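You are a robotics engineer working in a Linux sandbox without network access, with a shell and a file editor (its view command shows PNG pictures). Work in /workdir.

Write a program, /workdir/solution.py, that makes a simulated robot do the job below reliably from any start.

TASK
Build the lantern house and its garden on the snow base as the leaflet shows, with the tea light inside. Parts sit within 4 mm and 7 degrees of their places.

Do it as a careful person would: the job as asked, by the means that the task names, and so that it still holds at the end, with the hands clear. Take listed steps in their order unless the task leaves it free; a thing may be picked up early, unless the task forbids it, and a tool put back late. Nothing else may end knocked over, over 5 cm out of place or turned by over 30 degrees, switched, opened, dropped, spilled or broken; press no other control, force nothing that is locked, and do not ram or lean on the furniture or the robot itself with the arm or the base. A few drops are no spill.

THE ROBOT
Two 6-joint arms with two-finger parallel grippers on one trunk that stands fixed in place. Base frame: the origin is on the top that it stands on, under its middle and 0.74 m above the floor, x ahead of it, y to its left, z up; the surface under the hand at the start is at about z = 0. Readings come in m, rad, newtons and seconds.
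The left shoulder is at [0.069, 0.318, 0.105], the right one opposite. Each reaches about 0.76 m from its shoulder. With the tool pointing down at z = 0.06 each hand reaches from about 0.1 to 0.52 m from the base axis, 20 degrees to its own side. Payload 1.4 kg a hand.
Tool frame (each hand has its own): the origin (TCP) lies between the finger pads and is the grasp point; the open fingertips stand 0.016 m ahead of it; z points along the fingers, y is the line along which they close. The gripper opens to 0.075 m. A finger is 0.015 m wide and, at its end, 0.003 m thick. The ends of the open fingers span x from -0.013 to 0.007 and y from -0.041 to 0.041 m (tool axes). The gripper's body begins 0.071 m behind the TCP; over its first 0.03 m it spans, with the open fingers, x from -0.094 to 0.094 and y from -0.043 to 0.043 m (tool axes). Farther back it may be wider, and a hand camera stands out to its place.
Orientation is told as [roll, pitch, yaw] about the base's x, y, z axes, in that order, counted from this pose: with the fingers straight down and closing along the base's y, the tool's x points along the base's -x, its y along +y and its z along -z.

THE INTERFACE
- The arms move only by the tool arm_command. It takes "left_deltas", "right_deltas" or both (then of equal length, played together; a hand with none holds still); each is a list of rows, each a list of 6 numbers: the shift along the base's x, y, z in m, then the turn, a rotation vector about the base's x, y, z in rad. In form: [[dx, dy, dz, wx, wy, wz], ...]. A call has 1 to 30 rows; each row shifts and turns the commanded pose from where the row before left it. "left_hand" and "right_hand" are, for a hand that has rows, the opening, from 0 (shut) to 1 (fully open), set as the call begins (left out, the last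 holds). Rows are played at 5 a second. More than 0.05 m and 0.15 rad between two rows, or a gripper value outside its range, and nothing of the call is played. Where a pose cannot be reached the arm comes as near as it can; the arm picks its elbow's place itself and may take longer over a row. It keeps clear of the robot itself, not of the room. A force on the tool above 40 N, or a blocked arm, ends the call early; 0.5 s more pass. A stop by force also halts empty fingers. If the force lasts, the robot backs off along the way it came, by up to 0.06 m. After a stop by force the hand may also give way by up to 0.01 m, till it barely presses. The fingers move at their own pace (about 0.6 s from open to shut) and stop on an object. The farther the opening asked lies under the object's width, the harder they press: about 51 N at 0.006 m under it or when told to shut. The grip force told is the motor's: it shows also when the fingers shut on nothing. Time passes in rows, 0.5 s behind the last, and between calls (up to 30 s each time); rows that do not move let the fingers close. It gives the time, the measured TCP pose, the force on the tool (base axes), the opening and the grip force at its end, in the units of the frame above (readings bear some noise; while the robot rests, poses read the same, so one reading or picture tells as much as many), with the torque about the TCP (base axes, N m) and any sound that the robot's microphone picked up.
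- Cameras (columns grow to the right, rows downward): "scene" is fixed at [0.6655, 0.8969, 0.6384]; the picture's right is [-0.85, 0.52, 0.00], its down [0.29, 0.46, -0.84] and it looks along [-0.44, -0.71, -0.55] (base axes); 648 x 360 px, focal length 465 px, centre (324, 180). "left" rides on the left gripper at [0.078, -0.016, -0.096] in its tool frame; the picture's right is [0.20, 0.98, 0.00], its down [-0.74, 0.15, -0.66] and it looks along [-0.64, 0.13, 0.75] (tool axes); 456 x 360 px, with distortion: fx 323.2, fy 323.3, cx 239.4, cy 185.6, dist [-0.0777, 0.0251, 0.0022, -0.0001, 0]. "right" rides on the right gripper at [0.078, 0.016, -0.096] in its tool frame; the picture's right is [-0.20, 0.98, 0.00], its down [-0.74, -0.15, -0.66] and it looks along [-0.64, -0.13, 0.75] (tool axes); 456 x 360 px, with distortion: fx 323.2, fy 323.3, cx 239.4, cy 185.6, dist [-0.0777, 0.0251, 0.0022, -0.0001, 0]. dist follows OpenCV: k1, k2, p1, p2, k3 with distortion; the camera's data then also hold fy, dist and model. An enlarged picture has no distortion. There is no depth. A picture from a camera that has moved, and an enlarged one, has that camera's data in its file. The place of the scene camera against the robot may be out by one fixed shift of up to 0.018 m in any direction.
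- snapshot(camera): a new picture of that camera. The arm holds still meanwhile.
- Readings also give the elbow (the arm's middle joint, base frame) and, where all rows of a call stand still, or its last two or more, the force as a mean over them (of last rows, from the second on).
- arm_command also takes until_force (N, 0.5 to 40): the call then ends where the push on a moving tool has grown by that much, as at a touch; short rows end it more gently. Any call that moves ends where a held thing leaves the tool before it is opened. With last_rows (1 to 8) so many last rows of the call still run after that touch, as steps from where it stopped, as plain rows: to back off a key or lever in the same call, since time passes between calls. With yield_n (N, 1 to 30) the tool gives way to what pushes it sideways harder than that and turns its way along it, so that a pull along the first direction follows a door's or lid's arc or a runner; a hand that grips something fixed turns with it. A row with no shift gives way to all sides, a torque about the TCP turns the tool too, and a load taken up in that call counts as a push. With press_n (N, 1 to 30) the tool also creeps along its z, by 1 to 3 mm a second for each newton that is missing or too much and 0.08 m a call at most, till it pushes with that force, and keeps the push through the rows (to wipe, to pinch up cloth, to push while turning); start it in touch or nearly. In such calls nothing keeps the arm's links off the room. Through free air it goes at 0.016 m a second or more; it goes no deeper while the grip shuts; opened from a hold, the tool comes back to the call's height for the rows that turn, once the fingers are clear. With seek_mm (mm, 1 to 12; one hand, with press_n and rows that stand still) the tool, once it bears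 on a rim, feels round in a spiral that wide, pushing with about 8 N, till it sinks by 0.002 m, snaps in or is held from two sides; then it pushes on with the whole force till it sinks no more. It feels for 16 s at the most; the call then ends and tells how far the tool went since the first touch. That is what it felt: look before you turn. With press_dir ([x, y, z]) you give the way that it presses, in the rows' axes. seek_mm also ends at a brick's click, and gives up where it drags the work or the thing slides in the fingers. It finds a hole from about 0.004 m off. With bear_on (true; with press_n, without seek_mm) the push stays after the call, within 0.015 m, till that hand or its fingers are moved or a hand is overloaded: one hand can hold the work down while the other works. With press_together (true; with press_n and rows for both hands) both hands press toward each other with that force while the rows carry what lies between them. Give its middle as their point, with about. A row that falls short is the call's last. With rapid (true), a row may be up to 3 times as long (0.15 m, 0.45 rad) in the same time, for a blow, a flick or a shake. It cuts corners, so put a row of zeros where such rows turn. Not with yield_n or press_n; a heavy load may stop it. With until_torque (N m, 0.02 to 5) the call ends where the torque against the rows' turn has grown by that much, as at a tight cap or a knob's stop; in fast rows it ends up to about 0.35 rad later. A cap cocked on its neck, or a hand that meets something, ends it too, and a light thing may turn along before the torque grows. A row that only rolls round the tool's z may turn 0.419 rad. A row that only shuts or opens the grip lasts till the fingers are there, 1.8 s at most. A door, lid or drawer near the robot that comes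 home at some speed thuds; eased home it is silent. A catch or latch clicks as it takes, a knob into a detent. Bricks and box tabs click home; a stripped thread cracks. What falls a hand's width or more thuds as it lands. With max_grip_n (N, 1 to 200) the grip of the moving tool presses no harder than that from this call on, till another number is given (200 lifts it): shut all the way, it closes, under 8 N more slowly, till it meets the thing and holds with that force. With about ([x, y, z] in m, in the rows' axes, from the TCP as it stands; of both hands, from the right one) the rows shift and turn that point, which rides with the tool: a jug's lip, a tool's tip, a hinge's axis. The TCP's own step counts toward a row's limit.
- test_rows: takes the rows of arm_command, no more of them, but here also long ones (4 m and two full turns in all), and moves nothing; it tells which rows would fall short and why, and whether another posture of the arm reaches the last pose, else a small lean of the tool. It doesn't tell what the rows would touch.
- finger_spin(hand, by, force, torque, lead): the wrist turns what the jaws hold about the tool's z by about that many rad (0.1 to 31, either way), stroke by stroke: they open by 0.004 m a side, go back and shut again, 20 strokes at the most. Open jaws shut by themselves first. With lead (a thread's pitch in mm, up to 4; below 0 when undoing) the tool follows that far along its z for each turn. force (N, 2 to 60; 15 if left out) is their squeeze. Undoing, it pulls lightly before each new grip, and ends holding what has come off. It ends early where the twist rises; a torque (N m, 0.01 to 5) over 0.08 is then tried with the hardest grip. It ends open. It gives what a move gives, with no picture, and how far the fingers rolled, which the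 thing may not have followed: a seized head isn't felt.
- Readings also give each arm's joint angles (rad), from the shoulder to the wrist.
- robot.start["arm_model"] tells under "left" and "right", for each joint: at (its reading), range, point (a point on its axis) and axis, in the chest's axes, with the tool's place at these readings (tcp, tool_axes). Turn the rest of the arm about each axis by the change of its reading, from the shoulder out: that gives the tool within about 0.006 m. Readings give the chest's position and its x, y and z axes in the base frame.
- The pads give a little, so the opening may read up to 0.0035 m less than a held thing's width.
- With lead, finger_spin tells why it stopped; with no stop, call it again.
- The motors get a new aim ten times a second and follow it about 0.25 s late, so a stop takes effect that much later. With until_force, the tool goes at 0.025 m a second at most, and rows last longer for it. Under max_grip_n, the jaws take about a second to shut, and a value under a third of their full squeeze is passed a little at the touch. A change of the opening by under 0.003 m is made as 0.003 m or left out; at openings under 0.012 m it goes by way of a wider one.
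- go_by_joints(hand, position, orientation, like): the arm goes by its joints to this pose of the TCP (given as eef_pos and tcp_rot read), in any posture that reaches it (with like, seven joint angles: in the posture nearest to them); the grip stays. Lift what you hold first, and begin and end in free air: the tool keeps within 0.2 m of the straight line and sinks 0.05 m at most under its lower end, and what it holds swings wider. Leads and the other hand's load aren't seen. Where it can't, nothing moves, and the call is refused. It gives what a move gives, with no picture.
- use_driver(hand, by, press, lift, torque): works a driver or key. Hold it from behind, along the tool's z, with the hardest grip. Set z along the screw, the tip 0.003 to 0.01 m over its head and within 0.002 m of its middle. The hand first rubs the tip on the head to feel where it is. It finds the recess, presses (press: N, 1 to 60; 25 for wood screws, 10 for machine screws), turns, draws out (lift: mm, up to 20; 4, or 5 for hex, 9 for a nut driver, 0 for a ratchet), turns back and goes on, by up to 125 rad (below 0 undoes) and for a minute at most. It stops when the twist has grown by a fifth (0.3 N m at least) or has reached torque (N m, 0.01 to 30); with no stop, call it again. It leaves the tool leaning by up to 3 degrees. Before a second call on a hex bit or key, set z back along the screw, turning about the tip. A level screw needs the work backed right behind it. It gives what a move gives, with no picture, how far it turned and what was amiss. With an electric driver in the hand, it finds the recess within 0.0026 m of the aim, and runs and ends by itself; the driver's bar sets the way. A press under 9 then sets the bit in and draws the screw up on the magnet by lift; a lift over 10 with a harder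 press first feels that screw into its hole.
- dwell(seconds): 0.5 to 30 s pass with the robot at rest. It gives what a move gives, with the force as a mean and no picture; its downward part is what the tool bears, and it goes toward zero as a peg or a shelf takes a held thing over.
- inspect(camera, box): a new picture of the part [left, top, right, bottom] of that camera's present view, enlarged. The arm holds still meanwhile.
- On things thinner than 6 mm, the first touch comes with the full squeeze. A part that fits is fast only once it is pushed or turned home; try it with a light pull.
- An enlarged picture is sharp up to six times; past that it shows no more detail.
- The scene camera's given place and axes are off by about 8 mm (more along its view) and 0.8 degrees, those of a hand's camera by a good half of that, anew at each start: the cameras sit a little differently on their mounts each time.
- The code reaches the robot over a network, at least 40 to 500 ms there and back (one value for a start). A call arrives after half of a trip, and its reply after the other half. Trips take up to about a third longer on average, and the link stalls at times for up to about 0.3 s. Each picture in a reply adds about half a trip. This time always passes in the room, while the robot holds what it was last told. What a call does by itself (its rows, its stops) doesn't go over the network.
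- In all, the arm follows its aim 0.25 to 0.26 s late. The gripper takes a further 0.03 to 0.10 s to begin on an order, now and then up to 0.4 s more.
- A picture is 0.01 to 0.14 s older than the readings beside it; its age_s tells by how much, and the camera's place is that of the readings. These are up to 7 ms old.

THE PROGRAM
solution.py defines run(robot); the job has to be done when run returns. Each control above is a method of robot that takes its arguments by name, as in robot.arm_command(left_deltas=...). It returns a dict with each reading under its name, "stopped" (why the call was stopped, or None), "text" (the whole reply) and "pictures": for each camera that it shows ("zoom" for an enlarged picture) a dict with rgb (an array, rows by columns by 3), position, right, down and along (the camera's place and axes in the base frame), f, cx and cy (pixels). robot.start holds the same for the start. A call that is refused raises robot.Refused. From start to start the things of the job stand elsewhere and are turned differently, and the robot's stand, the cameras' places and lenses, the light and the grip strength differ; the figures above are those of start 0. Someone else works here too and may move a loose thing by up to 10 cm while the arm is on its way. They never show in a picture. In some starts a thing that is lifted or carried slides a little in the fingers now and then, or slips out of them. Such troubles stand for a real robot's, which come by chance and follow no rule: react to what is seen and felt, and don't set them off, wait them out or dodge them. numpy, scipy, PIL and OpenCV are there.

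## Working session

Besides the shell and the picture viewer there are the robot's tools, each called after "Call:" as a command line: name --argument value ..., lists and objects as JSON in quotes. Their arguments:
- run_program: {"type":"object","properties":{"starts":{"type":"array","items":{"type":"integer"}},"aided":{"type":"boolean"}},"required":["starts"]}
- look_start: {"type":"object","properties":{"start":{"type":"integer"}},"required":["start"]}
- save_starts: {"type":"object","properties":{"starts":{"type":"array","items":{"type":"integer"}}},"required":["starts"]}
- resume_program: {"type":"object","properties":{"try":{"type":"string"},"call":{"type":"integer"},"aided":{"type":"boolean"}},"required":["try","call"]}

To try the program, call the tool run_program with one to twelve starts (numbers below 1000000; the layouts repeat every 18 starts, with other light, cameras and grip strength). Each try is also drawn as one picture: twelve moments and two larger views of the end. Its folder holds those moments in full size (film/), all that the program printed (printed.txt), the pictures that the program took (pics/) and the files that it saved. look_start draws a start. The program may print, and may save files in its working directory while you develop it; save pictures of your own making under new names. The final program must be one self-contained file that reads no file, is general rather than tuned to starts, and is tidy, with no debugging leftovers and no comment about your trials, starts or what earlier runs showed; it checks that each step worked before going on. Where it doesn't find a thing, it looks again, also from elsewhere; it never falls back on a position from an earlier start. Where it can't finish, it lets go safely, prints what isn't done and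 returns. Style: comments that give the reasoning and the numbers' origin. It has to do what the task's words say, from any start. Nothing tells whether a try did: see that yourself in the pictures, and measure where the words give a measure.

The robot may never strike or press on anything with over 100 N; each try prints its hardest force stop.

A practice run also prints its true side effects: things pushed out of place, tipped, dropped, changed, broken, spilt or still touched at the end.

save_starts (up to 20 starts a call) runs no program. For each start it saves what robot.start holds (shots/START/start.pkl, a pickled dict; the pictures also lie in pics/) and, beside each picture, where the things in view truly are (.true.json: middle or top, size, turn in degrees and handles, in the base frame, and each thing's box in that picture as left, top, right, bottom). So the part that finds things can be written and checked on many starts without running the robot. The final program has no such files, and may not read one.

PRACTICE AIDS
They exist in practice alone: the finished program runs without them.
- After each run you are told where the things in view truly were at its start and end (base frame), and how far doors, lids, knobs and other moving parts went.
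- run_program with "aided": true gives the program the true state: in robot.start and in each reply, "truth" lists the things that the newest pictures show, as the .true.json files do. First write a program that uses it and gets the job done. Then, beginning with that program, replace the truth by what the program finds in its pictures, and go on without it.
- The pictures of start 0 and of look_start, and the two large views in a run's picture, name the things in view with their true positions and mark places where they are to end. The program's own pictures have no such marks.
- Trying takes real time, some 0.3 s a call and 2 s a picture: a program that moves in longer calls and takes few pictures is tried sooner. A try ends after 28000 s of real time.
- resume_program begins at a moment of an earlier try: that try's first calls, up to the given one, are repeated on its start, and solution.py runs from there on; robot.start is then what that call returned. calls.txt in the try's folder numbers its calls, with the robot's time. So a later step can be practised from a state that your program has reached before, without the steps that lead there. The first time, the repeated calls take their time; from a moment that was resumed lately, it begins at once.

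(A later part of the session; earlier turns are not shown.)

```bash
cd /workdir && cat src/e_vision.py src/g_plan.py
```

```text
# ---------------------------------------------------------------- pictures

FAINT_EDGE = 0.03                                        # change of colour a pixel, against the colour, of a faint edge
SHADE = np.float32([1, -0.04, 0.07])
EDGE_NOISE = 1.0                                         # pixels; generous, as neighbouring edge points err alike


def likeness(tones, paint, upward=0.0):
    """How well (0 to 1) each tone agrees with a paint, or with its own row of paints.

    The less a face points upward, the darker it may be; shade is warm, as it is lit by the oak top.
    """
    paint = np.asarray(paint, np.float32)
    miss = tones - paint[..., :3]
    shade = np.clip(-miss[..., 0], 0, 1 - 0.7 * np.float32(upward))
    miss = (miss + shade[..., None] * SHADE) / paint[..., [3, 4, 4]]
    return np.exp(-dot(miss, miss) / 4)


def sample(image, pixels, outside=None):
    """The image's values at pixels (... x 2) that need not be whole."""
    flat = np.reshape(pixels, (-1, 2))
    grid = np.zeros((len(flat) // 512 + 1, 512, 2), np.float32)
    grid.reshape(-1, 2)[:len(flat)] = flat
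    values = cv2.remap(image, grid, None, cv2.INTER_LINEAR, borderValue=outside or 0,
                       borderMode=cv2.BORDER_REPLICATE if outside is None else cv2.BORDER_CONSTANT)
    return values.reshape((-1,) + image.shape[2:])[:len(flat)].reshape(np.shape(pixels)[:-1] + image.shape[2:])


class Lens:
    def __init__(self, data):
        self.focal = np.array([data["f"], data.get("fy") or data["f"]])
        self.centre = np.array([data["cx"], data["cy"]])
        self.distortion = np.zeros(5) if data.get("dist") is None else np.array(data["dist"])
        self.size = np.array(np.shape(data["rgb"])[1::-1])

    def bend(self, xy):
        k1, k2, p1, p2, _ = self.distortion
        x, y = xy[..., 0], xy[..., 1]
        r2 = x * x + y * y
        grow = 1 + k1 * r2 + k2 * r2 * r2
        return np.stack([x * grow + 2 * p1 * x * y + p2 * (r2 + 2 * x * x), y * grow + p1 * (r2 + 2 * y * y) + 2 * p2 * x * y], -1)

    def pixels(self, seen):
        """Pixels of points given in the camera's frame."""
        return self.bend(np.clip(seen[..., :2] / np.maximum(seen[..., 2:], MM), -3, 3)) * self.focal + self.centre

    def rays(self, pixels):
        xy = bent = (pixels - self.centre) / self.focal
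        for _ in range(3):
            xy = xy + bent - self.bend(xy)
        return np.insert(xy, 2, 1, -1)

    def cover(self, lumps, grow):
        """A mask of the convex lumps with these corners (camera frame), grown by some pixels."""
        mask = np.zeros(self.size[::-1], np.uint8)
        for corners in lumps:
            corners = corners[corners[:, 2] > 0.01]
            if len(corners):
                cv2.fillConvexPoly(mask, cv2.convexHull(np.round(self.pixels(corners)).astype(np.int32)), 1)
        return cv2.dilate(mask, np.ones((2 * grow + 1,) * 2, np.uint8)).astype(np.float32)


class Picture:
    """`pose` is the camera's; `blind` marks the pixels of the own gripper and `known` those that need no explaining."""

    def __init__(self, data, pose):
        self.lens, self.pose = Lens(data), pose
        self.rgb = np.asarray(data["rgb"], np.float32)
        logs = np.log(self.rgb / self.white() + 0.06).astype(np.float32)
        self.tones = np.dstack([logs.mean(-1), logs[..., 0] - logs[..., 1], logs[..., 2] - logs[..., 1]])
        self.blind = np.zeros(self.rgb.shape[:2], np.float32)
        self.table = likeness(self.tones, OAK, 1)
        self.known = self.table.copy()

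    def white(self):
        """Exposure and colour cast change from picture to picture; the oak top, or else the lightest spot, tells them."""
        colours = self.rgb[::3, ::3].reshape(-1, 3) + 1
        red, blue = np.log(colours[:, 0] / colours[:, 1]), np.log(colours[:, 2] / colours[:, 1])
        oak = (np.abs(red - blue - 0.55) < 0.2) & (np.abs(red - 0.17) < 0.12) & (colours[:, 1] > 40)
        return np.median(colours[oak], 0) / [0.63, 0.52, 0.39] if oak.mean() > 0.03 else np.percentile(colours, 97, 0)

    def pixels(self, points):
        return self.lens.pixels((points - place_of(self.pose)) @ self.pose[:3, :3])

    def on_level(self, pixels, height):
        """Where the rays through these pixels reach the given height."""
        ray = self.lens.rays(pixels) @ self.pose[:3, :3].T
        return place_of(self.pose) + ray * ((height - self.pose[2, 3]) / np.minimum(ray[..., 2], -0.05))[..., None]

    def shows(self, pixels):
        return sample(self.blind, pixels, outside=1) < 0.01

    def explain(self, lumps, paints=None):
        """Mark the pixels that these convex lumps cover as known, so that a search is not drawn to them.

        With paints, pixels of other colours stay unexplained: they belong to something in front."""
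        at = np.nonzero(self.lens.cover([apply(inv(self.pose), lump) for lump in lumps], 2))
        like = 1 if paints is None else 2 * np.max([likeness(self.tones[at], paint) for paint in paints], 0)
        self.known[at] = np.maximum(self.known[at], np.minimum(like, 1))

    def news(self, pixels, paints):
        """How much these pixels speak for something of these paints that is not yet known."""
        return likeness(sample(self.tones, pixels), paints) * (1 - sample(self.known, pixels, outside=1))


# ---------------------------------------------------------------- fitting a body's edges into pictures

def outward(rows, eye):
    """The direction across each edge, square to the line of sight, that leads out of the body."""
    point, direction, _, _, out = rows.transpose(1, 0, 2)
    across = unit(np.cross(direction, point - eye))
    return across * np.where(dot(across, out) < 0, -1, 1)[:, None]


class Outline:
    """The edges of a body that a picture should show, and where along each one's normal the picture has an edge."""

    def __init__(self, picture, body, T, obstacles, reach):
        eye = place_of(inv(T) @ picture.pose)
        point, _, face_a, face_b, _ = body.edges.transpose(1, 0, 2)
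        front_a, front_b = (dot(eye - point, face) > 0 for face in (face_a, face_b))
        crease = front_a & front_b & (dot(face_a, face_b) < 0.5)
        wanted = face_b.any(1) | (reach <= 6 or not body.solids)       # marks lie too close together for a wide look
        k = np.nonzero(((front_a != front_b) | crease) & wanted)[0]
        k = k[picture.shows(picture.pixels(apply(T, point[k])))]
        lifted = apply(T, point[k] + 0.7 * MM * unit(face_a[k] + face_b[k]))
        k = k[~hidden(place_of(picture.pose), lifted, [(body, T, 0), *obstacles])]
        rows = carried(T, body.edges[k])
        out = outward(rows, place_of(picture.pose))
        a_within = np.where(crease[k], dot(rows[:, 2] - rows[:, 3], out) < 0, front_a[k])
        self.picture, self.points, self.paints, self.creases = picture, point[k], body.edge_paint[k], crease[k]
        self.upward = np.where(a_within[:, None], rows[:, 2:4, 2], rows[:, 3:1:-1, 2])
        self.pixels, self.normals = picture.pixels(rows[:, 0]), unit((out @ picture.pose[:3, :3])[:, :2])
        self.targets, self.plain = self.find(reach)

    def find(self, reach):
        """The likeliest edge within `reach` pixels of each point, and how plain it is (0 to 1)."""
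        steps = np.arange(-2 * reach - 6, 2 * reach + 7) / 2
        pixels = self.pixels[:, None] + steps[:, None] * self.normals[:, None]
        sideways = self.normals[:, None, ::-1] * [1, -1]
        colours = sum(sample(self.picture.rgb, pixels + s * sideways) for s in (-1, 0, 1)) / 3
        smooth = colours[:, :-2] + 2 * colours[:, 1:-1] + colours[:, 2:]
        slope = norm(smooth[:, 2:] - smooth[:, :-2])[:, 3:-3] / 4
        middle, before, after = slope[:, 1:-1], slope[:, :-2], slope[:, 2:]
        contrast = middle / (norm(colours[:, :-12] + colours[:, 12:]) / 2 + 30)
        tones, seen = sample(self.picture.tones, pixels), self.picture.shows(pixels)
        inner, outer = (likeness(tones, self.paints[:, None], self.upward[:, n, None]) for n in (0, 1))
        inner, outer = np.maximum(inner[:, :-12], inner[:, 2:-10]), outer[:, 12:]
        plain = contrast ** 2 / (contrast ** 2 + FAINT_EDGE ** 2) * (0.1 + 0.9 * inner)
        plain *= (middle >= before) & (middle > after) & seen[:, 2:-10] & seen[:, 10:-2]
        beyond = np.where(self.creases[:, None], 0.2 + outer, 1 - 0.6 * outer)
        best = (plain * beyond * contrast ** 0.3 * np.exp(-(steps[6:-6] / reach) ** 2)).argmax(1)
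        at = np.arange(len(best)), best
        peak = np.clip((after - before)[at] / np.maximum(2 * middle - before - after, 1e-6)[at] / 4, -0.25, 0.25)
        return self.pixels + (steps[6:-6][best] + peak)[:, None] * self.normals, plain[at]

    def linearise(self, T, frame):
        """How each edge's miss (pixels) changes with a small step of the pose T in `frame`, and the miss itself."""
        points = apply(T, self.points)
        seen = apply(inv(self.picture.pose), points)
        pull = np.c_[self.normals, -dot(self.normals, seen[:, :2]) / seen[:, 2]] * self.picture.lens.focal[0] / seen[:, 2:]
        pull = pull @ (inv(self.picture.pose) @ frame)[:3, :3]
        return np.c_[pull, np.cross(apply(inv(frame), points), pull)], dot(self.targets - self.picture.pixels(points), self.normals)


class Fit:
    """A pose fitted to edges, with the number (`count`) and share (`support`) of the edges that were met."""

    def __init__(self, body, T, pictures, doubt, frame=None, reaches=(6, 4, 3, 2, 2), obstacles=(), start=None):
        """T is the pose expected, to within `doubt`: three shifts and three turns about the axes of `frame`."""
        prior = np.diag(np.asarray(doubt, float) ** -2)
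        frame = pose(p=apply(T, body.middle[None])[0]) if frame is None else frame
        self.pose = T if start is None else start
        for reach in reaches:
            self.outlines = [Outline(picture, body, self.pose, obstacles, reach) for picture in pictures]
            plain = np.concatenate([o.plain for o in self.outlines])
            for scale in reach * np.array([0.6, 0.35, 0.25, 0.25]):
                A, miss = (np.concatenate(x) for x in zip(*(o.linearise(self.pose, frame) for o in self.outlines)))
                weight = plain / (1 + (miss / scale) ** 2) ** 2 / EDGE_NOISE ** 2
                strayed = step_between(np.eye(4), inv(frame) @ self.pose @ inv(T) @ frame)
                self.information = (A.T * weight) @ A
                step = np.linalg.solve(self.information + prior, (A.T * weight) @ miss - prior @ strayed)
                self.pose = frame @ stepped(np.eye(4), step) @ inv(frame) @ self.pose
        met = ((plain > 0.3) & (np.abs(miss) < 1))[~np.concatenate([o.creases for o in self.outlines])]
        self.count, self.support = met.sum(), met.sum() / (len(met) + 5)


# ---------------------------------------------------------------- searching pictures for a body

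def agreement(pictures, body, poses, depth):
    """For each pose, how far the pictures show the body's paints up to `depth` inside its outline and not outside."""
    total, weight = np.zeros(len(poses)), np.zeros(len(poses))
    point, _, face_a, face_b, _ = body.sketch.transpose(1, 0, 2)
    depths = depth * (0.618 * np.arange(len(point)) % 1)
    for picture in pictures:
        seen = inv(picture.pose) @ poses
        middle = apply(seen, body.middle[None])[:, 0]
        bound = picture.lens.size / 2 + picture.lens.focal * body.radius / np.maximum(middle[:, 2:], 0.05) / 2
        near = np.nonzero((np.abs(picture.lens.pixels(middle) - picture.lens.size / 2) < bound).all(1))[0]
        eye = place_of(inv(seen[near]))
        front_a, front_b = (eye @ face.T > dot(point, face) for face in (face_a, face_b))
        k, j = np.nonzero(front_a != front_b)
        out = outward(body.sketch[j], eye[k]) * (depths[j] + 1.5 * norm(point[j] - eye[k]) / picture.lens.focal[0])[:, None]
        R, p = seen[near, :3, :3][k], seen[near, :3, 3][k]
        inner, outer = (picture.lens.pixels(np.einsum("nij,nj->ni", R, point[j] + s * out) + p) for s in (-1, 1))
        share = picture.shows(inner) / np.bincount(k)[k]
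        value = picture.news(inner, body.sketch_paint[j]) * (1 - 0.95 * picture.news(outer, body.sketch_paint[j]))
        total[near] += np.bincount(k, share * value, len(near))
        weight[near] += np.bincount(k, share, len(near))
    return total / (weight + 0.5)


def guesses(pictures, body, rests, count):
    """Resting poses that lay a random point of the body's skin on a random pixel of that paint."""
    poses = []
    paints, which = np.unique(body.skin_paint, axis=0, return_inverse=True)
    for n, paint in enumerate(paints):
        pixels = [np.stack(combinations(*(np.arange(1, size, 2) for size in p.lens.size)), 1) for p in pictures]
        odds = [p.news(at, paint) ** 3 * p.shows(at) for p, at in zip(pictures, pixels)]
        for picture, at, chance in zip(pictures, pixels, odds):
            share = int(count / len(paints) * np.sqrt(chance.sum()) / (sum(np.sqrt(x.sum()) for x in odds) + 1))
            if share:
                T = turn(2, RANDOM.uniform(0, 2 * np.pi, share)) @ RANDOM.choice(rests, share)
                point = apply(T, RANDOM.choice(body.skin[which == n, :1], share))[:, 0]
                ground = picture.on_level(RANDOM.choice(at, share, p=chance / chance.sum()), point[:, 2])
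                poses.append(pose(p=(ground - point) * [1, 1, 0]) @ T)
    return np.vstack(poses + [np.zeros((0, 4, 4))])


def refine(pictures, thing, poses, possible, loose=0.0, keep=4):
    """The best few distinct poses, with their agreement, after shaking the guesses about less and less.

    They stay on their level unless `loose` (rad) allows for cameras that point otherwise than thought.
    """
    body = thing.body
    marks = body.middle + body.radius * np.eye(3)
    for size, count in ((0.3, 48), (0.2, 32), (0.13, 20), (0.08, 12), (0.05, 8), (0.03, 6), (0.015, keep)):
        poses = poses[possible(poses)]
        value = agreement(pictures, body, poses, max(size, 0.1) * body.radius)
        order = np.argsort(-value)[:1000]
        places, best = apply(poses, marks), []
        while len(order) and len(best) < count:
            best.append(order[0])
            twins = apply(poses[order[0]] @ thing.guises, marks)
            order = order[norm(places[order, None] - twins).max(2).min(1) > 0.5 * body.radius]
        poses, value = poses[best], value[best]
        if count == keep or not len(poses):
            return poses, value
        poses = np.repeat(poses, 900 // count, 0)
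        shake = RANDOM.normal(size=(len(poses), 6)) * size * RANDOM.uniform(0.1, 1, (len(poses), 1))
        shake[::900 // count] = 0
        shake *= [body.radius, body.radius, 5 * loose * body.radius, 5 * loose, 5 * loose, 1]
        poses = stepped(poses @ pose(p=body.middle), shake) @ pose(p=-body.middle)


# ---------------------------------------------------------------- keeping clear

CEILING = 0.125                                          # no loose thing is taller, so a hand above it is safe from moved ones
TRAVEL_GAP = 0.02
JOINT_LEVER = np.array([0.35, 0.4, 0.3, 0.2, 0.18, 0.1])  # about how far the hand moves with a radian of each joint
FOOT = Body(block(72, 200, 12), rod(45, 0, 150))
MAST = Body(rod(50, 0, 90), rod(42, 0, 700, at=spot(0, 0, 60) @ turn(1, -0.29)))
WALL = Body(block(2400, 400, 1200))
# The cameras cannot look behind the robot, where walls and shelves may stand; the arms stay out of there.
UNSEEN = [(WALL, spot(-430, 0, 0, 90), 0)] + [(WALL, spot(x, s * y, 0), 0) for s in (1, -1) for x, y in ((-1250, 630), (0, 960))]


def foot_pose(hand):
    return pose(p=arm_foot(hand) * [1, 1, 0])


def gaps(arm, q, obstacles, gap, load=None):
    """For each posture, the least gap to the table, the obstacles and the arm's own links, and its lowest height."""
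    centres, radii = arm.balls(q, gap, load)
    low = (centres[..., 2] - radii)[:, 2:].min(1)         # the first two balls belong to the shoulder
    hand, hand_radii = centres[:, LINK_COUNT - 3:], radii[LINK_COUNT - 3:]
    result = [clearance(centres, radii, obstacles), clearance(hand, hand_radii, [(FOOT, foot_pose(arm.hand), 0)])]
    upper = apply(inv(link_frames(arm.hand, q)[0]), hand)
    upper[..., 2] -= np.clip(upper[..., 2], 0, UPPER_ARM)
    return np.min(result + [(norm(upper) - hand_radii).min(1) - 0.05, low + 5 * MM], 0), low


def dense(corners, spacing=0.006):
    """Postures close together on the straight lines between these."""
    lengths = np.r_[0, np.cumsum(norm(np.diff(corners, axis=0) * JOINT_LEVER))]
    at = np.linspace(0, lengths[-1], int(lengths[-1] / spacing) + 2)
    return np.stack([np.interp(at, lengths, joint) for joint in np.transpose(corners)], 1)


def paced(hand, path, strides=0.04):
    """Rows along a dense path that move the hand by `strides` at most, and less at its start and end."""
    T = forward(hand, path)
    steps = step_between(T[:-1], T[1:])
    lengths = np.maximum(norm(steps[:, :3]), 0.3 * norm(steps[:, 3:])) + 1e-9
    gone = np.cumsum(lengths)
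    strides = np.minimum(strides, 0.008 + 0.5 * np.minimum(gone, gone[-1] - gone))
    rows = np.r_[0, np.cumsum(lengths / strides)]
    at = np.linspace(0, rows[-1], int(rows[-1]) + 2)[1:]
    return np.stack([np.interp(at, rows, joint) for joint in path.T], 1)


def lifted(arm, q, count):
    """Postures above this one. The wrist cannot point straight down high up, so they also lean outward and draw in."""
    T = forward(arm.hand, q)
    out = unit((place_of(T) - arm_foot(arm.hand)) * [1, 1, 0])
    rise, lean, draw = RANDOM.uniform([0.015, -0.3, -0.3], [0.2, 1, 1], (count, 3)).T
    lean, draw = (np.maximum(x, 0)[:, None] * rise[:, None] for x in (lean, draw))
    q, room = arm.reach(stepped(T, np.c_[rise[:, None] * EZ - draw * out, 5 * lean * np.cross(out, EZ)]))
    return q[room > 0.03]


def route(arm, start, goal, obstacles, gap, load=None):
    """Rows of joint angles from start to goal, or None. Away from both ends they keep a wide gap and stay high."""
    ends = np.array([start, goal])
    end_poses, (end_gaps, end_lows) = forward(arm.hand, ends), gaps(arm, ends, obstacles, gap, load)
    least_room = min(0.03, joint_room(ends).min() - 0.01)

    def leeway(q):
        """The gap at each posture, or -1 where it is too small or the hand too low."""
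        apart = step_between(end_poses[:, None], forward(arm.hand, q))
        turned_by = 0.05 * norm(apart[..., 3:])
        needed = (end_gaps[:, None] - 2 * MM + 0.1 * (norm(apart[..., :3]) + turned_by)).min(0)
        floor = (end_lows[:, None] - 0.012 + 1.2 * norm(apart[..., :2]) + turned_by).min(0)
        have, low = gaps(arm, q, obstacles, gap, load)
        free = (have >= np.minimum(needed, TRAVEL_GAP)) & (low >= np.minimum(floor, CEILING)) & (joint_room(q) > least_room)
        return np.where(free, np.maximum(have, 0), -1)

    for spread in (0.1, 0.3, 0.6):
        above = np.vstack([ends, lifted(arm, start, 50), lifted(arm, goal, 50)])
        a, b = RANDOM.choice(above, (2, 100))
        nodes = np.vstack([above[2:], a + RANDOM.random((100, 1)) * (b - a) + RANDOM.normal(0, spread, (100, 6))])
        nodes = np.vstack([ends, nodes[leeway(nodes) >= 0]])
        lengths, checked = cdist(nodes * JOINT_LEVER, nodes * JOINT_LEVER) + 0.01, set()
        for _ in range(150):
            following = dijkstra(lengths, indices=1, return_predecessors=True)[1]
            chain = [0]
            while following[chain[-1]] >= 0:
                chain.append(following[chain[-1]])
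            if chain[-1] != 1:
                break
            for i, j in zip(chain, chain[1:]):
                if (i, j) not in checked and leeway(dense(nodes[[i, j]], 0.012)).min() < 0:
                    lengths[i, j] = lengths[j, i] = np.inf
                    lengths[[i, j]] *= 1.03                  # other ways through these two are less likely to be free too
                    lengths[:, [i, j]] *= 1.03
                    break
                checked.add((i, j))
            else:
                path = dense(nodes[chain])
                return paced(arm.hand, path, np.clip(1.2 * leeway(path)[1:], 0.01, 0.04))


# ---------------------------------------------------------------- where to look from

def views(arm, points, obstacles, distances, gap, load=None, count=3000):
    """Free postures above the ceiling that look at some of the points, and which points each of them shows."""
    azimuth, roll, tilt, distance, offset = RANDOM.uniform([0, 0, 0, distances[0], 0], [2 * np.pi, 2 * np.pi, 1, distances[1], 0.3], (count, 5)).T
    cameras = (pose(p=RANDOM.choice(points, count)) @ turn(2, azimuth) @ turn(1, np.pi - tilt) @ turn(2, roll)
               @ shift(z=-distance) @ turn(0, -offset))
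    q, room = arm.reach(cameras @ inv(arm.mount))
    q, cameras = q[room > 0.1][:500], cameras[room > 0.1][:500]
    have, low = gaps(arm, q, obstacles, gap, load)
    free = (have > TRAVEL_GAP) & (low > CEILING + arm.doubt)
    q, seen = q[free], apply(inv(cameras[free]), points)
    margin = cv2.dilate(np.pad(arm.blind(gap)[1:-1, 1:-1], 1, constant_values=1), np.ones((21, 21), np.uint8))
    return q, (sample(margin, arm.lens.pixels(seen), outside=1) < 0.01) & (norm(seen) < 1.5 * distances[1])
```

```bash
cd /workdir && cat src/h_scene.py src/i_grasp.py src/j_job.py
```

```text
# ---------------------------------------------------------------- finding the things

# Joint angles after the first. Surveying, the camera looks down from 0.49 m and the hand stays within 0.21 m of the foot.
SURVEYING = [-0.70, 1.62, 1.44, 1.05, 1.85]
PARKED = [-0.25, 0.75, 0.35, 1.57, 0.0]
SWEEP_END, SWEEP_STEP = 40 * DEG, 35 * DEG


class Scene:
    """What is known of the table, and the looks that find it out."""

    def __init__(self, robot):
        self.arms = [Arm(robot, hand) for hand in HANDS]
        self.things = kit()
        self.base, self.leaflet = self.things["base"], self.things["leaflet"]
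        self.shots, self.sightings = [], []
        self.parking = {arm: np.r_[max(arm.q[0], 0), PARKED] for arm in self.arms}
        for arm in self.arms:
            self.sightings += Shot(arm, robot.start["pictures"][arm.hand]).sight_fingers()

    def other(self, arm):
        return self.arms[arm is self.arms[0]]

    def bodies(self, but=()):
        return [(t.body, t.pose, 0) for t in self.things.values() if t.found and t not in but]

    def obstacles(self, arm, but=()):
        """Everything that this arm must keep clear of. The room's wall is right behind the leaflet."""
        other = self.other(arm)
        fixed = [(MAST, np.eye(4), 0), (FOOT, foot_pose(other.hand), 0), *UNSEEN, *other.as_obstacles(0.015)]
        if self.leaflet.found:
            fixed.append((WALL, self.leaflet.pose @ spot(0, 290, 0), 0))
        return [(body, T, margin + arm.doubt) for body, T, margin in fixed + self.bodies([arm.load, *but])]

    def travel(self, arm, goal, but=(), rest=1):
        load = arm.load and (arm.load.body, arm.load.on_host)
        rows = route(arm, arm.q, goal, self.obstacles(arm, but), arm.gap, load)
        if rows is None:
            raise Trouble(f"the {arm.hand} arm finds no free way")
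        arm.play(rows, rest)

    def park(self, arm):
        if np.abs(arm.q - self.parking[arm]).max() > 0.15:
            self.travel(arm, self.parking[arm], rest=0)

    def look(self, arm):
        shot = arm.look()
        fixed = [(MAST, np.eye(4))] + [(FOOT, foot_pose(hand)) for hand in HANDS]
        lumps = [apply(T, lump) for body, T in fixed for lump in body.lumps]
        shot.robot_lumps = lumps + arm.lumps() + self.other(arm).lumps()
        self.shots.append(shot)
        return shot

    def look_from(self, arm, postures, rest=2):
        """Take a picture from the first of these postures that the arm can get to."""
        self.park(self.other(arm))
        for q in postures[:3]:
            try:
                self.travel(arm, q, rest=rest)
                return self.look(arm)
            except Trouble:
                pass

    def first_sweep(self):
        """Nothing is known yet, so each arm draws in over its foot and only turns from there towards the middle."""
        for arm in self.arms:
            q = arm.q
            rise = inverse(arm.hand, stepped(arm.pose, np.r_[0.03 * EZ, turn(2, -SIDE[arm.hand] * q[0])[:3, :3] @ EY * -0.12]))[0]
            arm.play(paced(arm.hand, dense([q, rise, [q[0], -0.5, 1.6, 1.3, *q[4:]], [q[0], *SURVEYING]])))
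        for arm in self.arms:
            start = arm.q[0]
            for swing in np.linspace(start, SWEEP_END, int(np.ceil((SWEEP_END - start) / SWEEP_STEP)) + 1):
                arm.play(paced(arm.hand, dense([arm.q, [swing, *SURVEYING]])), rest=2)
                self.look(arm)
            arm.play(paced(arm.hand, dense([arm.q, [self.parking[arm][0], *SURVEYING], self.parking[arm]])), rest=0)

    def within_reach(self, poses):
        x, y, z = place_of(poses).T
        return (x > -0.15) & (np.hypot(x - arm_foot("left")[0], np.maximum(np.abs(y) - arm_foot("left")[1], 0)) < 0.68)

    def sight_base(self, shot):
        """Find the base in one picture, however the camera may point, and keep what that tells about the arm."""
        def possible(T):
            near = norm(place_of(T) - place_of(self.base.pose)) < 0.12 if self.base.found else self.within_reach(T)
            return near & (np.abs(T[:, 2, 3]) < 0.06) & (tilt_of(T) < 0.15)

        poses = refine([shot], self.base, guesses([shot], self.base.body, self.base.rests, 3000), possible, 0.07, 3)[0]
        starts = [T @ guise for T in poses for guise in self.base.guises] + [self.base.pose] * self.base.found
        fits = [Fit(self.base.body, T, [shot], [0.03] * 3 + [0.1] * 3, shot.pose, (16, 10, 7, 6, 4, 3, 2)) for T in starts]
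        fit = max(fits, key=lambda fit: fit.support * fit.count, default=None)
        if fit and fit.support > 0.75 and fit.count > 170:
            self.sightings.append(Sighting(shot.arm, shot, fit, inverse(shot.arm.hand, shot.reading)[0]))
            self.base.pose = calibrate(self.arms, self.sightings, self.base.pose if self.base.found else fit.pose)
            for each in self.shots:
                each.locate()

    def sighted(self, arm):
        return [s.q for s in self.sightings if s.arm is arm and s.q is not None]

    def calibrate_arm(self, arm, wanted=4):
        """Look at the base from postures that differ as much as may be."""
        wanted += len(self.sighted(arm))
        for _ in range(8):
            points = apply(self.base.pose, self.base.body.skin[self.base.body.skin[:, 1, 2] > 0.5, 0][::3])
            q, shown = views(arm, points, self.obstacles(arm), (0.22, 0.55), arm.gap, count=20000)
            novelty = cdist(q, np.reshape(self.sighted(arm) + [arm.q], (-1, 6))).min(1)
            shot = self.look_from(arm, q[np.argsort(-np.minimum(shown.mean(1), 0.7) * 6 - np.minimum(novelty, 2))])
            if shot:
                self.sight_base(shot)
            if len(self.sighted(arm)) >= wanted:
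                arm.doubt = 0
                return

    def search(self, thing, shots, near=None):
        """The likeliest pose of a thing that rests on the table, with what it bears, and how well the pictures bear it out."""
        def possible(T):
            return self.within_reach(T) if near is None else norm((place_of(T) - place_of(near))[:, :2]) < thing.body.radius + 0.03

        borne = [t for t in self.things.values() if t.host is thing and t.found]
        for shot in shots:
            shot.known = shot.table.copy()
            shot.explain(shot.robot_lumps, (BLACK, SLATE, WHITE))
            for t in self.things.values():
                if t.found and t is not thing and t not in borne:
                    shot.explain([apply(t.pose, lump) for lump in t.body.lumps], None if t.printed else t.body.paints)
        sought = thing
        if thing.cargo:
            pieces = [piece for t, T in thing.cargo.items() for piece in t.body.pieces_at(T)]
            sought = Thing(thing.name, Body(*thing.body.pieces, *pieces), guises=2)
        poses = refine(shots, sought, guesses(shots, sought.body, sought.rests, 3000), possible, keep=3)[0]
        if len(sought.guises) == 2 > len(sought.turns):
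            poses = (poses[:2, None] @ sought.guises).reshape(-1, 4, 4)
        best = None, 0
        for T in poses:
            fit = Fit(sought.body, T, shots, [0.02, 0.02, 0.002, 0.01, 0.01, 0.2], reaches=(8, 6, 4, 3), obstacles=self.bodies([thing, *borne]))
            score = fit.support * agreement(shots, sought.body, fit.pose[None], 0.1 * sought.body.radius)[0]
            if score > best[1]:
                best = fit.pose, score
        return best

    def look_at(self, thing, T, arms=None, towards=None):
        """A close, slanting picture of the thing if it has pose T, by a short way from the posture `towards`."""
        points = apply(T, thing.body.skin[::len(thing.body.skin) // 40 + 1, 0])
        distances = np.array([0.17, 0.27]) + 1.3 * thing.body.radius
        options = []
        for arm in arms or self.arms:
            q, shown = views(arm, points, self.obstacles(arm), distances, arm.gap, count=8000)
            eyes = place_of(forward(arm.hand, q) @ arm.mount)
            for k, eye in enumerate(eyes):
                shown[k] &= ~hidden(eye, points, self.bodies([thing, *thing.cargo]))
            way = norm((q - (arm.q if towards is None else towards)) * JOINT_LEVER)
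            steep = np.abs(unit(eyes - points.mean(0))[:, 2] - 0.8)
            options += [(price, arm, posture) for price, posture in zip(way + 2 * steep - 2 * shown.mean(1), q)]
        for _, arm, posture in sorted(options, key=lambda option: option[0])[:4]:
            shot = self.look_from(arm, [posture])
            if shot:
                return shot

    def find(self, thing, first):
        """Search the pictures from number `first` on, and make sure of the best guess from near by."""
        T, score = self.search(thing, self.shots[first:])
        shot = score > 0.02 and self.look_at(thing, T)
        if shot:
            T0, s0 = T, score
            T, score = self.search(thing, [shot], T)
            print("find", thing.name, round(s0, 2), round(score, 2), T is not None and (place_of(T) - place_of(T0)).round(3))
            if score > 0.12:
                thing.put(None, T)
                for t, on_thing in thing.cargo.items():
                    t.put(thing, T @ on_thing)
        return thing.found

    def take_stock(self, things, first=0):
        for _ in range(10):
            if not any([self.find(thing, first) for thing in things if not thing.found]):
                self.look_around(self.table_points(), self.shots[first:])
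            if all(thing.found for thing in things):
                return

    def survey(self):
        self.first_sweep()
        for shot in self.shots:
            self.sight_base(shot)
        if not self.base.found:
            raise Trouble("the base is nowhere to be seen")
        self.leaflet.pose = self.search(self.leaflet, [shot for shot in self.shots if self.sighted(shot.arm)])[0]
        for arm in self.arms:
            self.calibrate_arm(arm)
        order = ("rack", "garden block", "roof", "tall tree", "small tree", "tea light", "snowman", "chimney", "hat")
        self.take_stock([self.things[name] for name in order])

    def track(self, thing, shot, doubt, frame=None):
        """Fit a thing near where it is thought to be; `doubt` is in mm and degrees, about its foot unless a frame is given."""
        doubt = np.array(doubt) * np.repeat([MM, DEG], 3)
        frame = pose(p=place_of(thing.pose)) if frame is None else frame
        offsets = np.array([(0, 0), (1, 0), (-1, 0), (0, 1), (0, -1)]) * 1.5 * doubt[0]
        starts = shot.pose @ shift(*offsets.T) @ inv(shot.pose) @ thing.pose
        fits = [Fit(thing.body, thing.pose, [shot], doubt, frame, (8, 6, 4, 3, 2), self.bodies([thing]), T) for T in starts]
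        fit = max(fits, key=lambda fit: fit.count * fit.support)
        d = step_between(frame, fit.pose @ inv(thing.pose) @ frame)
        print("   track", thing.name, round(fit.support, 2), fit.count, (d[:3] / MM).round(1), (d[3:] / DEG).round(1))
        shot.fits = getattr(shot, "fits", []) + [(thing.name, fit.pose, fit.support)]
        if fit.support > 0.3 and fit.count > 15:
            thing.pose = fit.pose
            return True
        return False

    def table_points(self):
        """Places on the table, within reach, where a loose thing could stand."""
        x, y = combinations(np.arange(-0.1, 0.72, 0.03), np.arange(-0.69, 0.7, 0.03))
        points = np.stack([x, y, 0.02 + 0 * x], 1)
        walls = UNSEEN + [(WALL, self.leaflet.pose @ spot(0, 290, 0), 0), (MAST, np.eye(4), 0)]
        walls.append((WALL, self.leaflet.pose @ spot(0, 600, 0), 0))
        return points[self.within_reach(pose(p=points)) & (clearance(points[:, None], np.zeros(1), walls) > 0.02)]

    def look_around(self, points, shots, distances=(0.3, 0.45)):
        """Take the picture that shows most of those points that the shots show least."""
        wanted = np.ones(len(points))
        for shot in shots:
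            eye = place_of(shot.pose)
            shown = shot.shows(shot.pixels(points)) & ~hidden(eye, points + 0.01 * EZ, self.bodies())
            wanted *= 1 - shown * np.clip(1.3 - norm(points - eye), 0, 0.8)
        options = []
        for arm in self.arms:
            q, shown = views(arm, points, self.obstacles(arm), distances, arm.gap, count=10000)
            gain = (shown @ wanted) * (1 if self.shots[-1].arm is arm else 0.8)
            if len(q) and not arm.doubt:
                options.append((gain.max(), arm, q[np.argsort(-gain)]))
        for _, arm, postures in sorted(options, key=lambda option: -option[0]):
            shot = self.look_from(arm, postures)
            if shot:
                return shot


# ---------------------------------------------------------------- how to hold a part

LEANS = np.arange(-100, 101, 5) * DEG                    # about the closing line; below 0 the camera sinks
SPARE = 0.012                                            # the fingers open this much wider than the part
BACK = 0.05                                              # the hand comes in, and leaves, along the fingers from this far
HOVER = 0.018                                            # a part is carried to and from this height over its seat


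def shortfall(value, least, enough):
    """A price that is nil from `enough` on, 1 at `least` and endless below."""
    return np.where(value < least, np.inf, np.clip((enough - value) / (enough - least), 0, 1) ** 2)


def eased(arm, tools, most):
    """These poses, leant outward by up to `most` where the wrist would otherwise be near its stop."""
    axis = np.cross(unit((place_of(tools) - arm_foot(arm.hand)) * [1, 1, 0]), EZ)
    options = np.stack([stepped(tools, np.concatenate([0 * axis, share * most * axis], -1)) for share in (0, 0.3, 0.6, 1)])
    best = np.minimum(arm.reach(options)[1], 0.15).argmax(0)
    return np.take_along_axis(options, np.array(best)[None, ..., None, None], 0)[0]


def backed(arm, tools, share=1.0):
    return eased(arm, tools @ shift(z=-share * BACK), share * 0.25)


def raised(arm, tools, thing, aside=np.zeros(3)):
    return eased(arm, pose(p=aside + (thing.depth + HOVER) * EZ) @ tools, 0.1)


class Holds:
    """The ways in which an arm can hold a thing: tool poses in the thing's frame, by grip and lean, and by turn."""

    def __init__(self, arm, thing):
        self.arm, self.thing = arm, thing
        frames, self.widths, tips, price = (np.repeat(x, len(LEANS), 0) for x in zip(*thing.grips))
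        leans = np.tile(LEANS, len(thing.grips))
        self.tools = thing.guises @ (frames @ turn(1, leans) @ FINGERS_DOWN @ pose(p=tips[:, None] * EZ - FINGERTIP))[:, None]
        self.prices = np.zeros(self.tools.shape[:2])
        for k, width in enumerate(self.widths):
            balls = tool_balls(arm.hand, width + 2 * MM)
            free = clearance(apply(self.tools[k], balls[:, :3]), balls[:, 3], [(thing.body, np.eye(4), 0)])
            foot = place_of(inv(self.tools[k, 0] @ arm.mount))
            self.prices[k] = price[k] + shortfall(free, 0.3 * MM, 0.6 * MM) + (np.arctan2(norm(foot[:2]), foot[2]) / 0.5) ** 2

    def prices_at(self, T, obstacles, aside=np.zeros(3)):
        return station_prices(self.arm, self.thing, T, T @ self.tools, self.widths, self.prices, obstacles, aside)


def station_prices(arm, thing, T, tools, widths, prices, obstacles, aside):
    """Add to these prices what it costs to take the thing from pose T with each tool pose, or to leave it there."""
    reach = norm((place_of(tools) - arm_foot(arm.hand))[..., :2])
    prices = prices + (np.pi - tilt_of(tools)) ** 2 + (reach / 0.55) ** 4
    rooms, free = np.ones_like(prices), np.ones_like(prices)
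    itself = [(thing.body, T, -4 * MM)]
    for way, more in ((lambda x: x, []), (lambda x: shift(z=thing.depth + 3 * MM) @ x, []),
                      (lambda x: raised(arm, x, thing, aside), []), (lambda x: backed(arm, x, 0.5), itself),
                      (lambda x: backed(arm, x), itself)):
        for width in np.unique(widths):
            k = np.nonzero(np.isfinite(prices) & (rooms > 0.04) & (free > 2 * MM) & (widths == width)[:, None])
            if len(k[0]):
                q, room = arm.reach(way(tools[k]))
                rooms[k] = np.minimum(rooms[k], room)
                free[k] = np.minimum(free[k], np.minimum(*gaps(arm, q, obstacles + more, width + SPARE)))
    return prices + 3 * shortfall(rooms, 0.04, 0.3) + 4 * shortfall(free, 2 * MM, 0.01)


# ---------------------------------------------------------------- building

class Job(Scene):
    def aside(self, thing):
        return thing.goal_host.pose[:3, :3] @ thing.aside

    def plan(self, thing, arms):
        """The cheapest arm and hold (tool pose in the thing, width) that serve both to take the thing and to seat it."""
        best = np.inf, None, None, None
        for arm in arms:
            holds, obstacles = Holds(arm, thing), self.obstacles(arm, [thing])
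            leaving = holds.prices_at(thing.goal, obstacles, self.aside(thing))
            prices = holds.prices_at(thing.pose, obstacles) + (leaving.min(1, keepdims=True) if len(thing.turns) > 1 else leaving)
            k = np.unravel_index(prices.argmin(), prices.shape)
            if prices[k] < best[0]:
                best = prices[k], arm, holds.tools[k], holds.widths[k[0]]
                info = k[0] // len(LEANS), round(LEANS[k[0] % len(LEANS)] / DEG)
        if best[1] is None:
            raise Trouble(f"no hold on the {thing.name}")
        print("  plan", best[1].hand, round(best[0], 1), info)
        return best[1:]

    def sight(self, thing, shot):
        leaning = 4 if thing.host else 0.7
        if not shot or not self.track(thing, shot, [4, 4, 2, leaning, leaning, 5]):
            raise Trouble(f"the {thing.name} is not where it was")

    def take(self, thing):
        arm, hold, width = self.plan(thing, self.arms)
        self.sight(thing, self.look_at(thing, thing.pose, [arm], arm.reach(backed(arm, thing.pose @ hold))[0]))
        arm, hold, width = self.plan(thing, [arm])
        arm.set_gap(width + SPARE)
        self.travel(arm, arm.reach(backed(arm, thing.pose @ hold))[0], rest=2)
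        self.sight(thing, self.look(arm))
        tool = thing.pose @ hold
        arm.glide(backed(arm, tool, 0.5))
        arm.glide(tool, 0.005)
        arm.settle(tool, FINGERTIP, 0.8 * MM)
        print("  at grip", (step_between(np.eye(4), inv(tool) @ arm.pose) * np.repeat([1 / MM, 1 / DEG], 3)).round(1))
        arm.set_gap(0, 4)
        print("  gap", round(arm.gap / MM, 1), width / MM)
        if not max(width - 5 * MM, 0.7 * MM) < arm.gap < width + 3 * MM:
            raise Trouble(f"the fingers missed the {thing.name}")
        arm.load, thing.host, thing.on_host = thing, arm, inv(hold)
        arm.glide(shift(z=thing.depth + 3 * MM) @ arm.pose, 0.004, rest=0)
        arm.glide(raised(arm, tool, thing))
        self.sight_load(arm, self.look(arm))
        return arm, width

    def sight_load(self, arm, shot):
        if not self.track(arm.load, shot, [2, 0.7, 2, 1, 3, 1], arm.pose):
            raise Trouble(f"the {arm.load.name} is not seen in the hand")

    def sight_seat(self, thing, shot):
        self.track(self.base, shot, [3, 3, 1.5, 0.3, 0.3, 0.7], pose(p=place_of(thing.goal)))
        if thing.goal_host is not self.base:
            self.track(thing.goal_host, shot, [1, 1, 0.7, 1.5, 1.5, 1])

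    def seat(self, arm, thing, width):
        holds = thing.turns @ inv(thing.on_host)
        lenient = [(body, T, margin - 3 * MM) for body, T, margin in self.obstacles(arm)]
        prices = station_prices(arm, thing, thing.goal, (thing.goal @ holds)[None], np.array([width]), 0, lenient, self.aside(thing))[0]
        if not np.isfinite(prices.min()):
            raise Trouble(f"the {thing.name} cannot be seated as it is held")
        guise = thing.turns[prices.argmin()]

        def tool(height):
            return shift(z=height) @ thing.goal @ guise @ inv(thing.on_host)

        def off():
            return (place_of(inv(thing.goal) @ thing.pose) / MM).round(1)

        self.travel(arm, arm.reach(raised(arm, tool(0), thing, self.aside(thing)))[0], rest=2)
        for height in (thing.depth + 5 * MM, thing.depth + 2 * MM):
            shot = self.look(arm)
            self.sight_load(arm, shot)
            self.sight_seat(thing, shot)
            arm.glide(tool(height), 0.004)
            print("  over", off(), end="")
            arm.settle(tool(height), place_of(thing.on_host), 0.5 * MM)
            print(off())
        arm.glide(tool(thing.depth - 5 * MM), 0.002)
        print("  down", off(), arm.force, self.robot.last[arm.hand + "_wrist_force"])
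        arm.send([arm.command], press_n=8, seek_mm=4, press_dir=[0, 0, -1])
        print("  seek", off(), self.robot.last["stopped"], self.robot.brief())
        self.sight_load(arm, self.look(arm))
        print("  seen", off())
        arm.set_gap(width + SPARE, 3)
        arm.load = None
        thing.put(thing.goal_host, thing.goal @ guise)
        start = arm.pose
        arm.glide(backed(arm, start, 0.5), 0.005, rest=0)
        arm.glide(backed(arm, start))
        shot = self.look(arm)
        self.sight_seat(thing, shot)
        self.track(thing, shot, [3, 3, 5, 3, 3, 3])
        thing.put(thing.goal_host, thing.goal @ guise)

    def build(self):
        self.survey()
        for thing in self.things.values():
            if thing.grips:
                print(thing.name, self.robot.n)
                arm, width = self.take(thing)
                self.seat(arm, thing, width)
                self.robot.judge(self, thing)
        for arm in self.arms:
            self.park(arm)
```

```bash
cd /workdir && cat dev/common.py dev/e7.py dev/build.sh dev/jl.py dev/lg.py dev/tr.py dev/sh.py dev/lib.py
```

```text
import pickle, time, traceback
np.set_printoptions(precision=4,suppress=True,linewidth=170,legacy='1.25')
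NAMES={'snow base':'base','battery tea light':'tea light','red door gable':'red gable','white back gable':'white gable','picket fence':'fence','grey roof':'roof','orange chimney':'chimney','tall fir tree':'tall tree','small fir tree':'small tree','wooden snowman':'snowman','star post':'star','black top hat':'hat','garden block':'garden block','wall block':'rack','lantern house leaflet':'leaflet','side wall':'wall'}
def pack(s): return (s.rgb.astype(np.uint8),s.lens.focal,s.lens.centre,s.lens.distortion,s.pose,s.blind.astype(np.uint8),s.arm.hand,s.q,s.gap,s.reading,getattr(s,'fits',[]))
class Spy:
    def __init__(s,robot): s.r=robot;s.start=robot.start;s.Refused=robot.Refused;s.truth={};s.n=0;s.log=[];s.note(robot.start)
    def note(s,r):
        for x in r.get('truth',[]):
            k=NAMES.get(x['name'],x['name'])
            s.truth[k]=[y for y in r['truth'] if y['name']==x['name']]
    def brief(s): return [l for l in s.last['text'].splitlines() if not l.startswith(('left','right','time','chest'))]
    def judge(s,sc,thing):
        try:
            b=s.truth['base'][0];B=standing(*b['centre'][:2],0,b['yaw']*DEG);G=B@inv(sc.base.pose)@thing.goal
            g=apply(G,(thing.body.middle*[0,0,1])[None])[0]
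            x=min(s.truth['wall' if 'wall' in thing.name else thing.name],key=lambda x:norm(x['centre']-g))
            print('  TRUE',((x['centre']-g)@B[:3,:3]/MM).round(),'foot',x['foot_top_z'][0],'tilt',x['tilt'],'yaw',round(wrap(x['yaw']*DEG-yaw_of(G))/DEG),'base',b['centre'][:2],b['yaw'])
        except KeyError: pass
    def __getattr__(s,k):
        def f(**kw):
            r=getattr(s.r,k)(**kw);s.note(r);s.last=r;s.n+=1
            s.log.append((k,kw,{a:b for a,b in r.items() if a!='pictures'}))
            if k=='arm_command' and 'seek_mm' not in kw and (r['stopped'] or 'reach' in r['text']):print('  !',s.n,r['stopped'],[l[:200] for l in r['text'].splitlines() if 'reach' in l])
            return r
        return f
def run(robot):
    robot=Spy(robot);t=time.process_time();sc=Job(robot);sc.robot=robot
    try: sc.build()
    except Trouble as e: print('TROUBLE',e)
    except Exception: print(traceback.format_exc()[-700:])
    print('cpu',round(time.process_time()-t),'calls',robot.n,'pics',len(sc.shots))
    pickle.dump(([pack(s) for s in sc.shots],robot.log,{k:t.pose for k,t in sc.things.items() if t.found},[(a.errors,a.nominal_mount) for a in sc.arms]),open('out.pkl','wb'))
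#!/bin/bash
cd /workdir; cat src/*.py "$@" > solution.py; python -c "import ast;ast.parse(open('/workdir/solution.py').read())"; wc -l solution.py
from lib import *
d=sys.argv[1];h=sys.argv[2];a,b=int(sys.argv[3]),int(sys.argv[4])
shots,log,P,E=pickle.load(open(f'/workdir/runs/{d}/out.pkl','rb'))
n=int(d.split('start')[1]);st=pickle.load(open(f'/workdir/shots/{n}/start.pkl','rb'))
def rd(r): return pose(Rotation.from_euler('xyz',r[h+'_tcp_rot']).as_matrix(),r[h+'_eef_pos'])@FINGERS_DOWN
C=rd(st);qc0=qr0=inverse(h,C)[0]
for i,(k,kw,r) in enumerate(log,1):
    if h+'_deltas' not in kw: continue
    for row in kw[h+'_deltas']: C=stepped(C,row)
    qc,qr=inverse(h,C)[0],inverse(h,rd(r))[0]
    f=lambda x:' '.join(f'{v*1e3:5.0f}' for v in x)
    if a<=i<=b: print(f'{i:3d} dc',f(np.clip(qc-qc0,-.999,.999)),'| dr',f(np.clip(qr-qr0,-.999,.999)),'| lag',f(qc-qr))
    qc0,qr0=qc,qr
from lib import *
d=sys.argv[1];a,b=int(sys.argv[2]),int(sys.argv[3])
shots,log,P,E=pickle.load(open(f'/workdir/runs/{d}/out.pkl','rb'))
for i,(k,kw,r) in enumerate(log[a-1:b],a):
    if k!='arm_command': print(i,k);continue
    h=[x for x in HANDS if x+'_deltas' in kw][0];D=np.array(kw[h+'_deltas'])
    print(i,h[0],len(D),(D[:,:3].sum(0)/MM).round(1),{x:y for x,y in kw.items() if 'deltas' not in x},'->',(np.array(r[h+'_eef_pos'])/MM).round(1),r[h+'_wrist_force'],round(r[h+'_finger_gap']/MM,1))
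from lib import *
d=sys.argv[1]
shots,log,P,E=pickle.load(open(f'/workdir/runs/{d}/out.pkl','rb'))
last={}
for i,(k,kw,r) in enumerate(log,1):
    for t in r.get('truth',[]):
        n=NAMES.get(t['name'],t['name'])
        if n not in sys.argv[2:]:continue
        v=(t['centre'],t['yaw'],t['tilt'])
        if v not in last.setdefault(n,[]): print(i,k,n,v);last[n].append(v)
from lib import *
# show shots with their fits: sh.py run idx...
d=sys.argv[1];shots,log,P,E=pickle.load(open(f'/workdir/runs/{d}/out.pkl','rb'));K=kit();ims=[]
calls=[i for i,x in enumerate(log,1) if x[0]=='snapshot']
for c in sys.argv[2:]:
    x=shots[calls.index(int(c))];p=repic(x);im=gam(p.rgb,0.75).copy()
    for n,T,s in x[10]: overlay(p,K[n].body,T,s=1,im=im,col=(255,0,255) if n!='base' else (0,0,255))
    cv2.putText(im,c,(4,16),0,0.5,(255,255,0),1);ims.append(im)
grid(ims,3)
import sys,pickle,time,glob,os
for _f in sorted(glob.glob('/workdir/src/*.py')): exec(compile(open(_f).read(),_f,'exec'))
sys.path.insert(0,'/workdir/dev')
from v import grid,gam
from layouts import layout
np.set_printoptions(precision=4,suppress=True,linewidth=170)
cam_T=camera_pose
def overlay(pic,body,T,obs=(),s=2,g=0.7,im=None,col=(255,0,255)):
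    if im is None: im=cv2.resize(gam(pic.rgb,g),None,fx=s,fy=s,interpolation=cv2.INTER_CUBIC)
    o=Outline(pic,body,T,obs,2);px,cr=o.pixels,o.creases
    for p,c in zip(px,cr): cv2.circle(im,tuple(np.round(((p+.5)*s-.5)*16).astype(int)),12,(0,255,255) if c else col,-1,cv2.LINE_AA,4)
    return im
NAMES={'snow base':'base','battery tea light':'tea light','red door gable':'red gable','white back gable':'white gable','picket fence':'fence','grey roof':'roof','orange chimney':'chimney','tall fir tree':'tall tree','small fir tree':'small tree','wooden snowman':'snowman','star post':'star','black top hat':'hat','garden block':'garden block','wall block':'rack','lantern house leaflet':'leaflet'}
def true_poses(L):
    P={NAMES[t['name']]:standing(*t['centre'][:2],t['foot_top_z'][0],t['yaw']*DEG) for t in L if t['name'] in NAMES}
    if 'rack' not in P: P['rack']=P['white gable']@spot(0,-105,-6.5)
    for n,y in RACK_SLOTS.items():
        if n not in P: P[n]=P['rack']@spot(0,y,6.5)
    if 'leaflet' not in P: P['leaflet']=standing(0.645,P['base'][1,3],0,-np.pi/2)
    return P
def repic(x):
    rgb,f,c,d,T,bl=x[:6];p=Picture(dict(rgb=rgb,f=f[0],fy=f[1],cx=c[0],cy=c[1],dist=d),pose(rot(rotvec(T[:3,:3])),T[:3,3]));p.blind=bl.astype(np.float32);return p
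```

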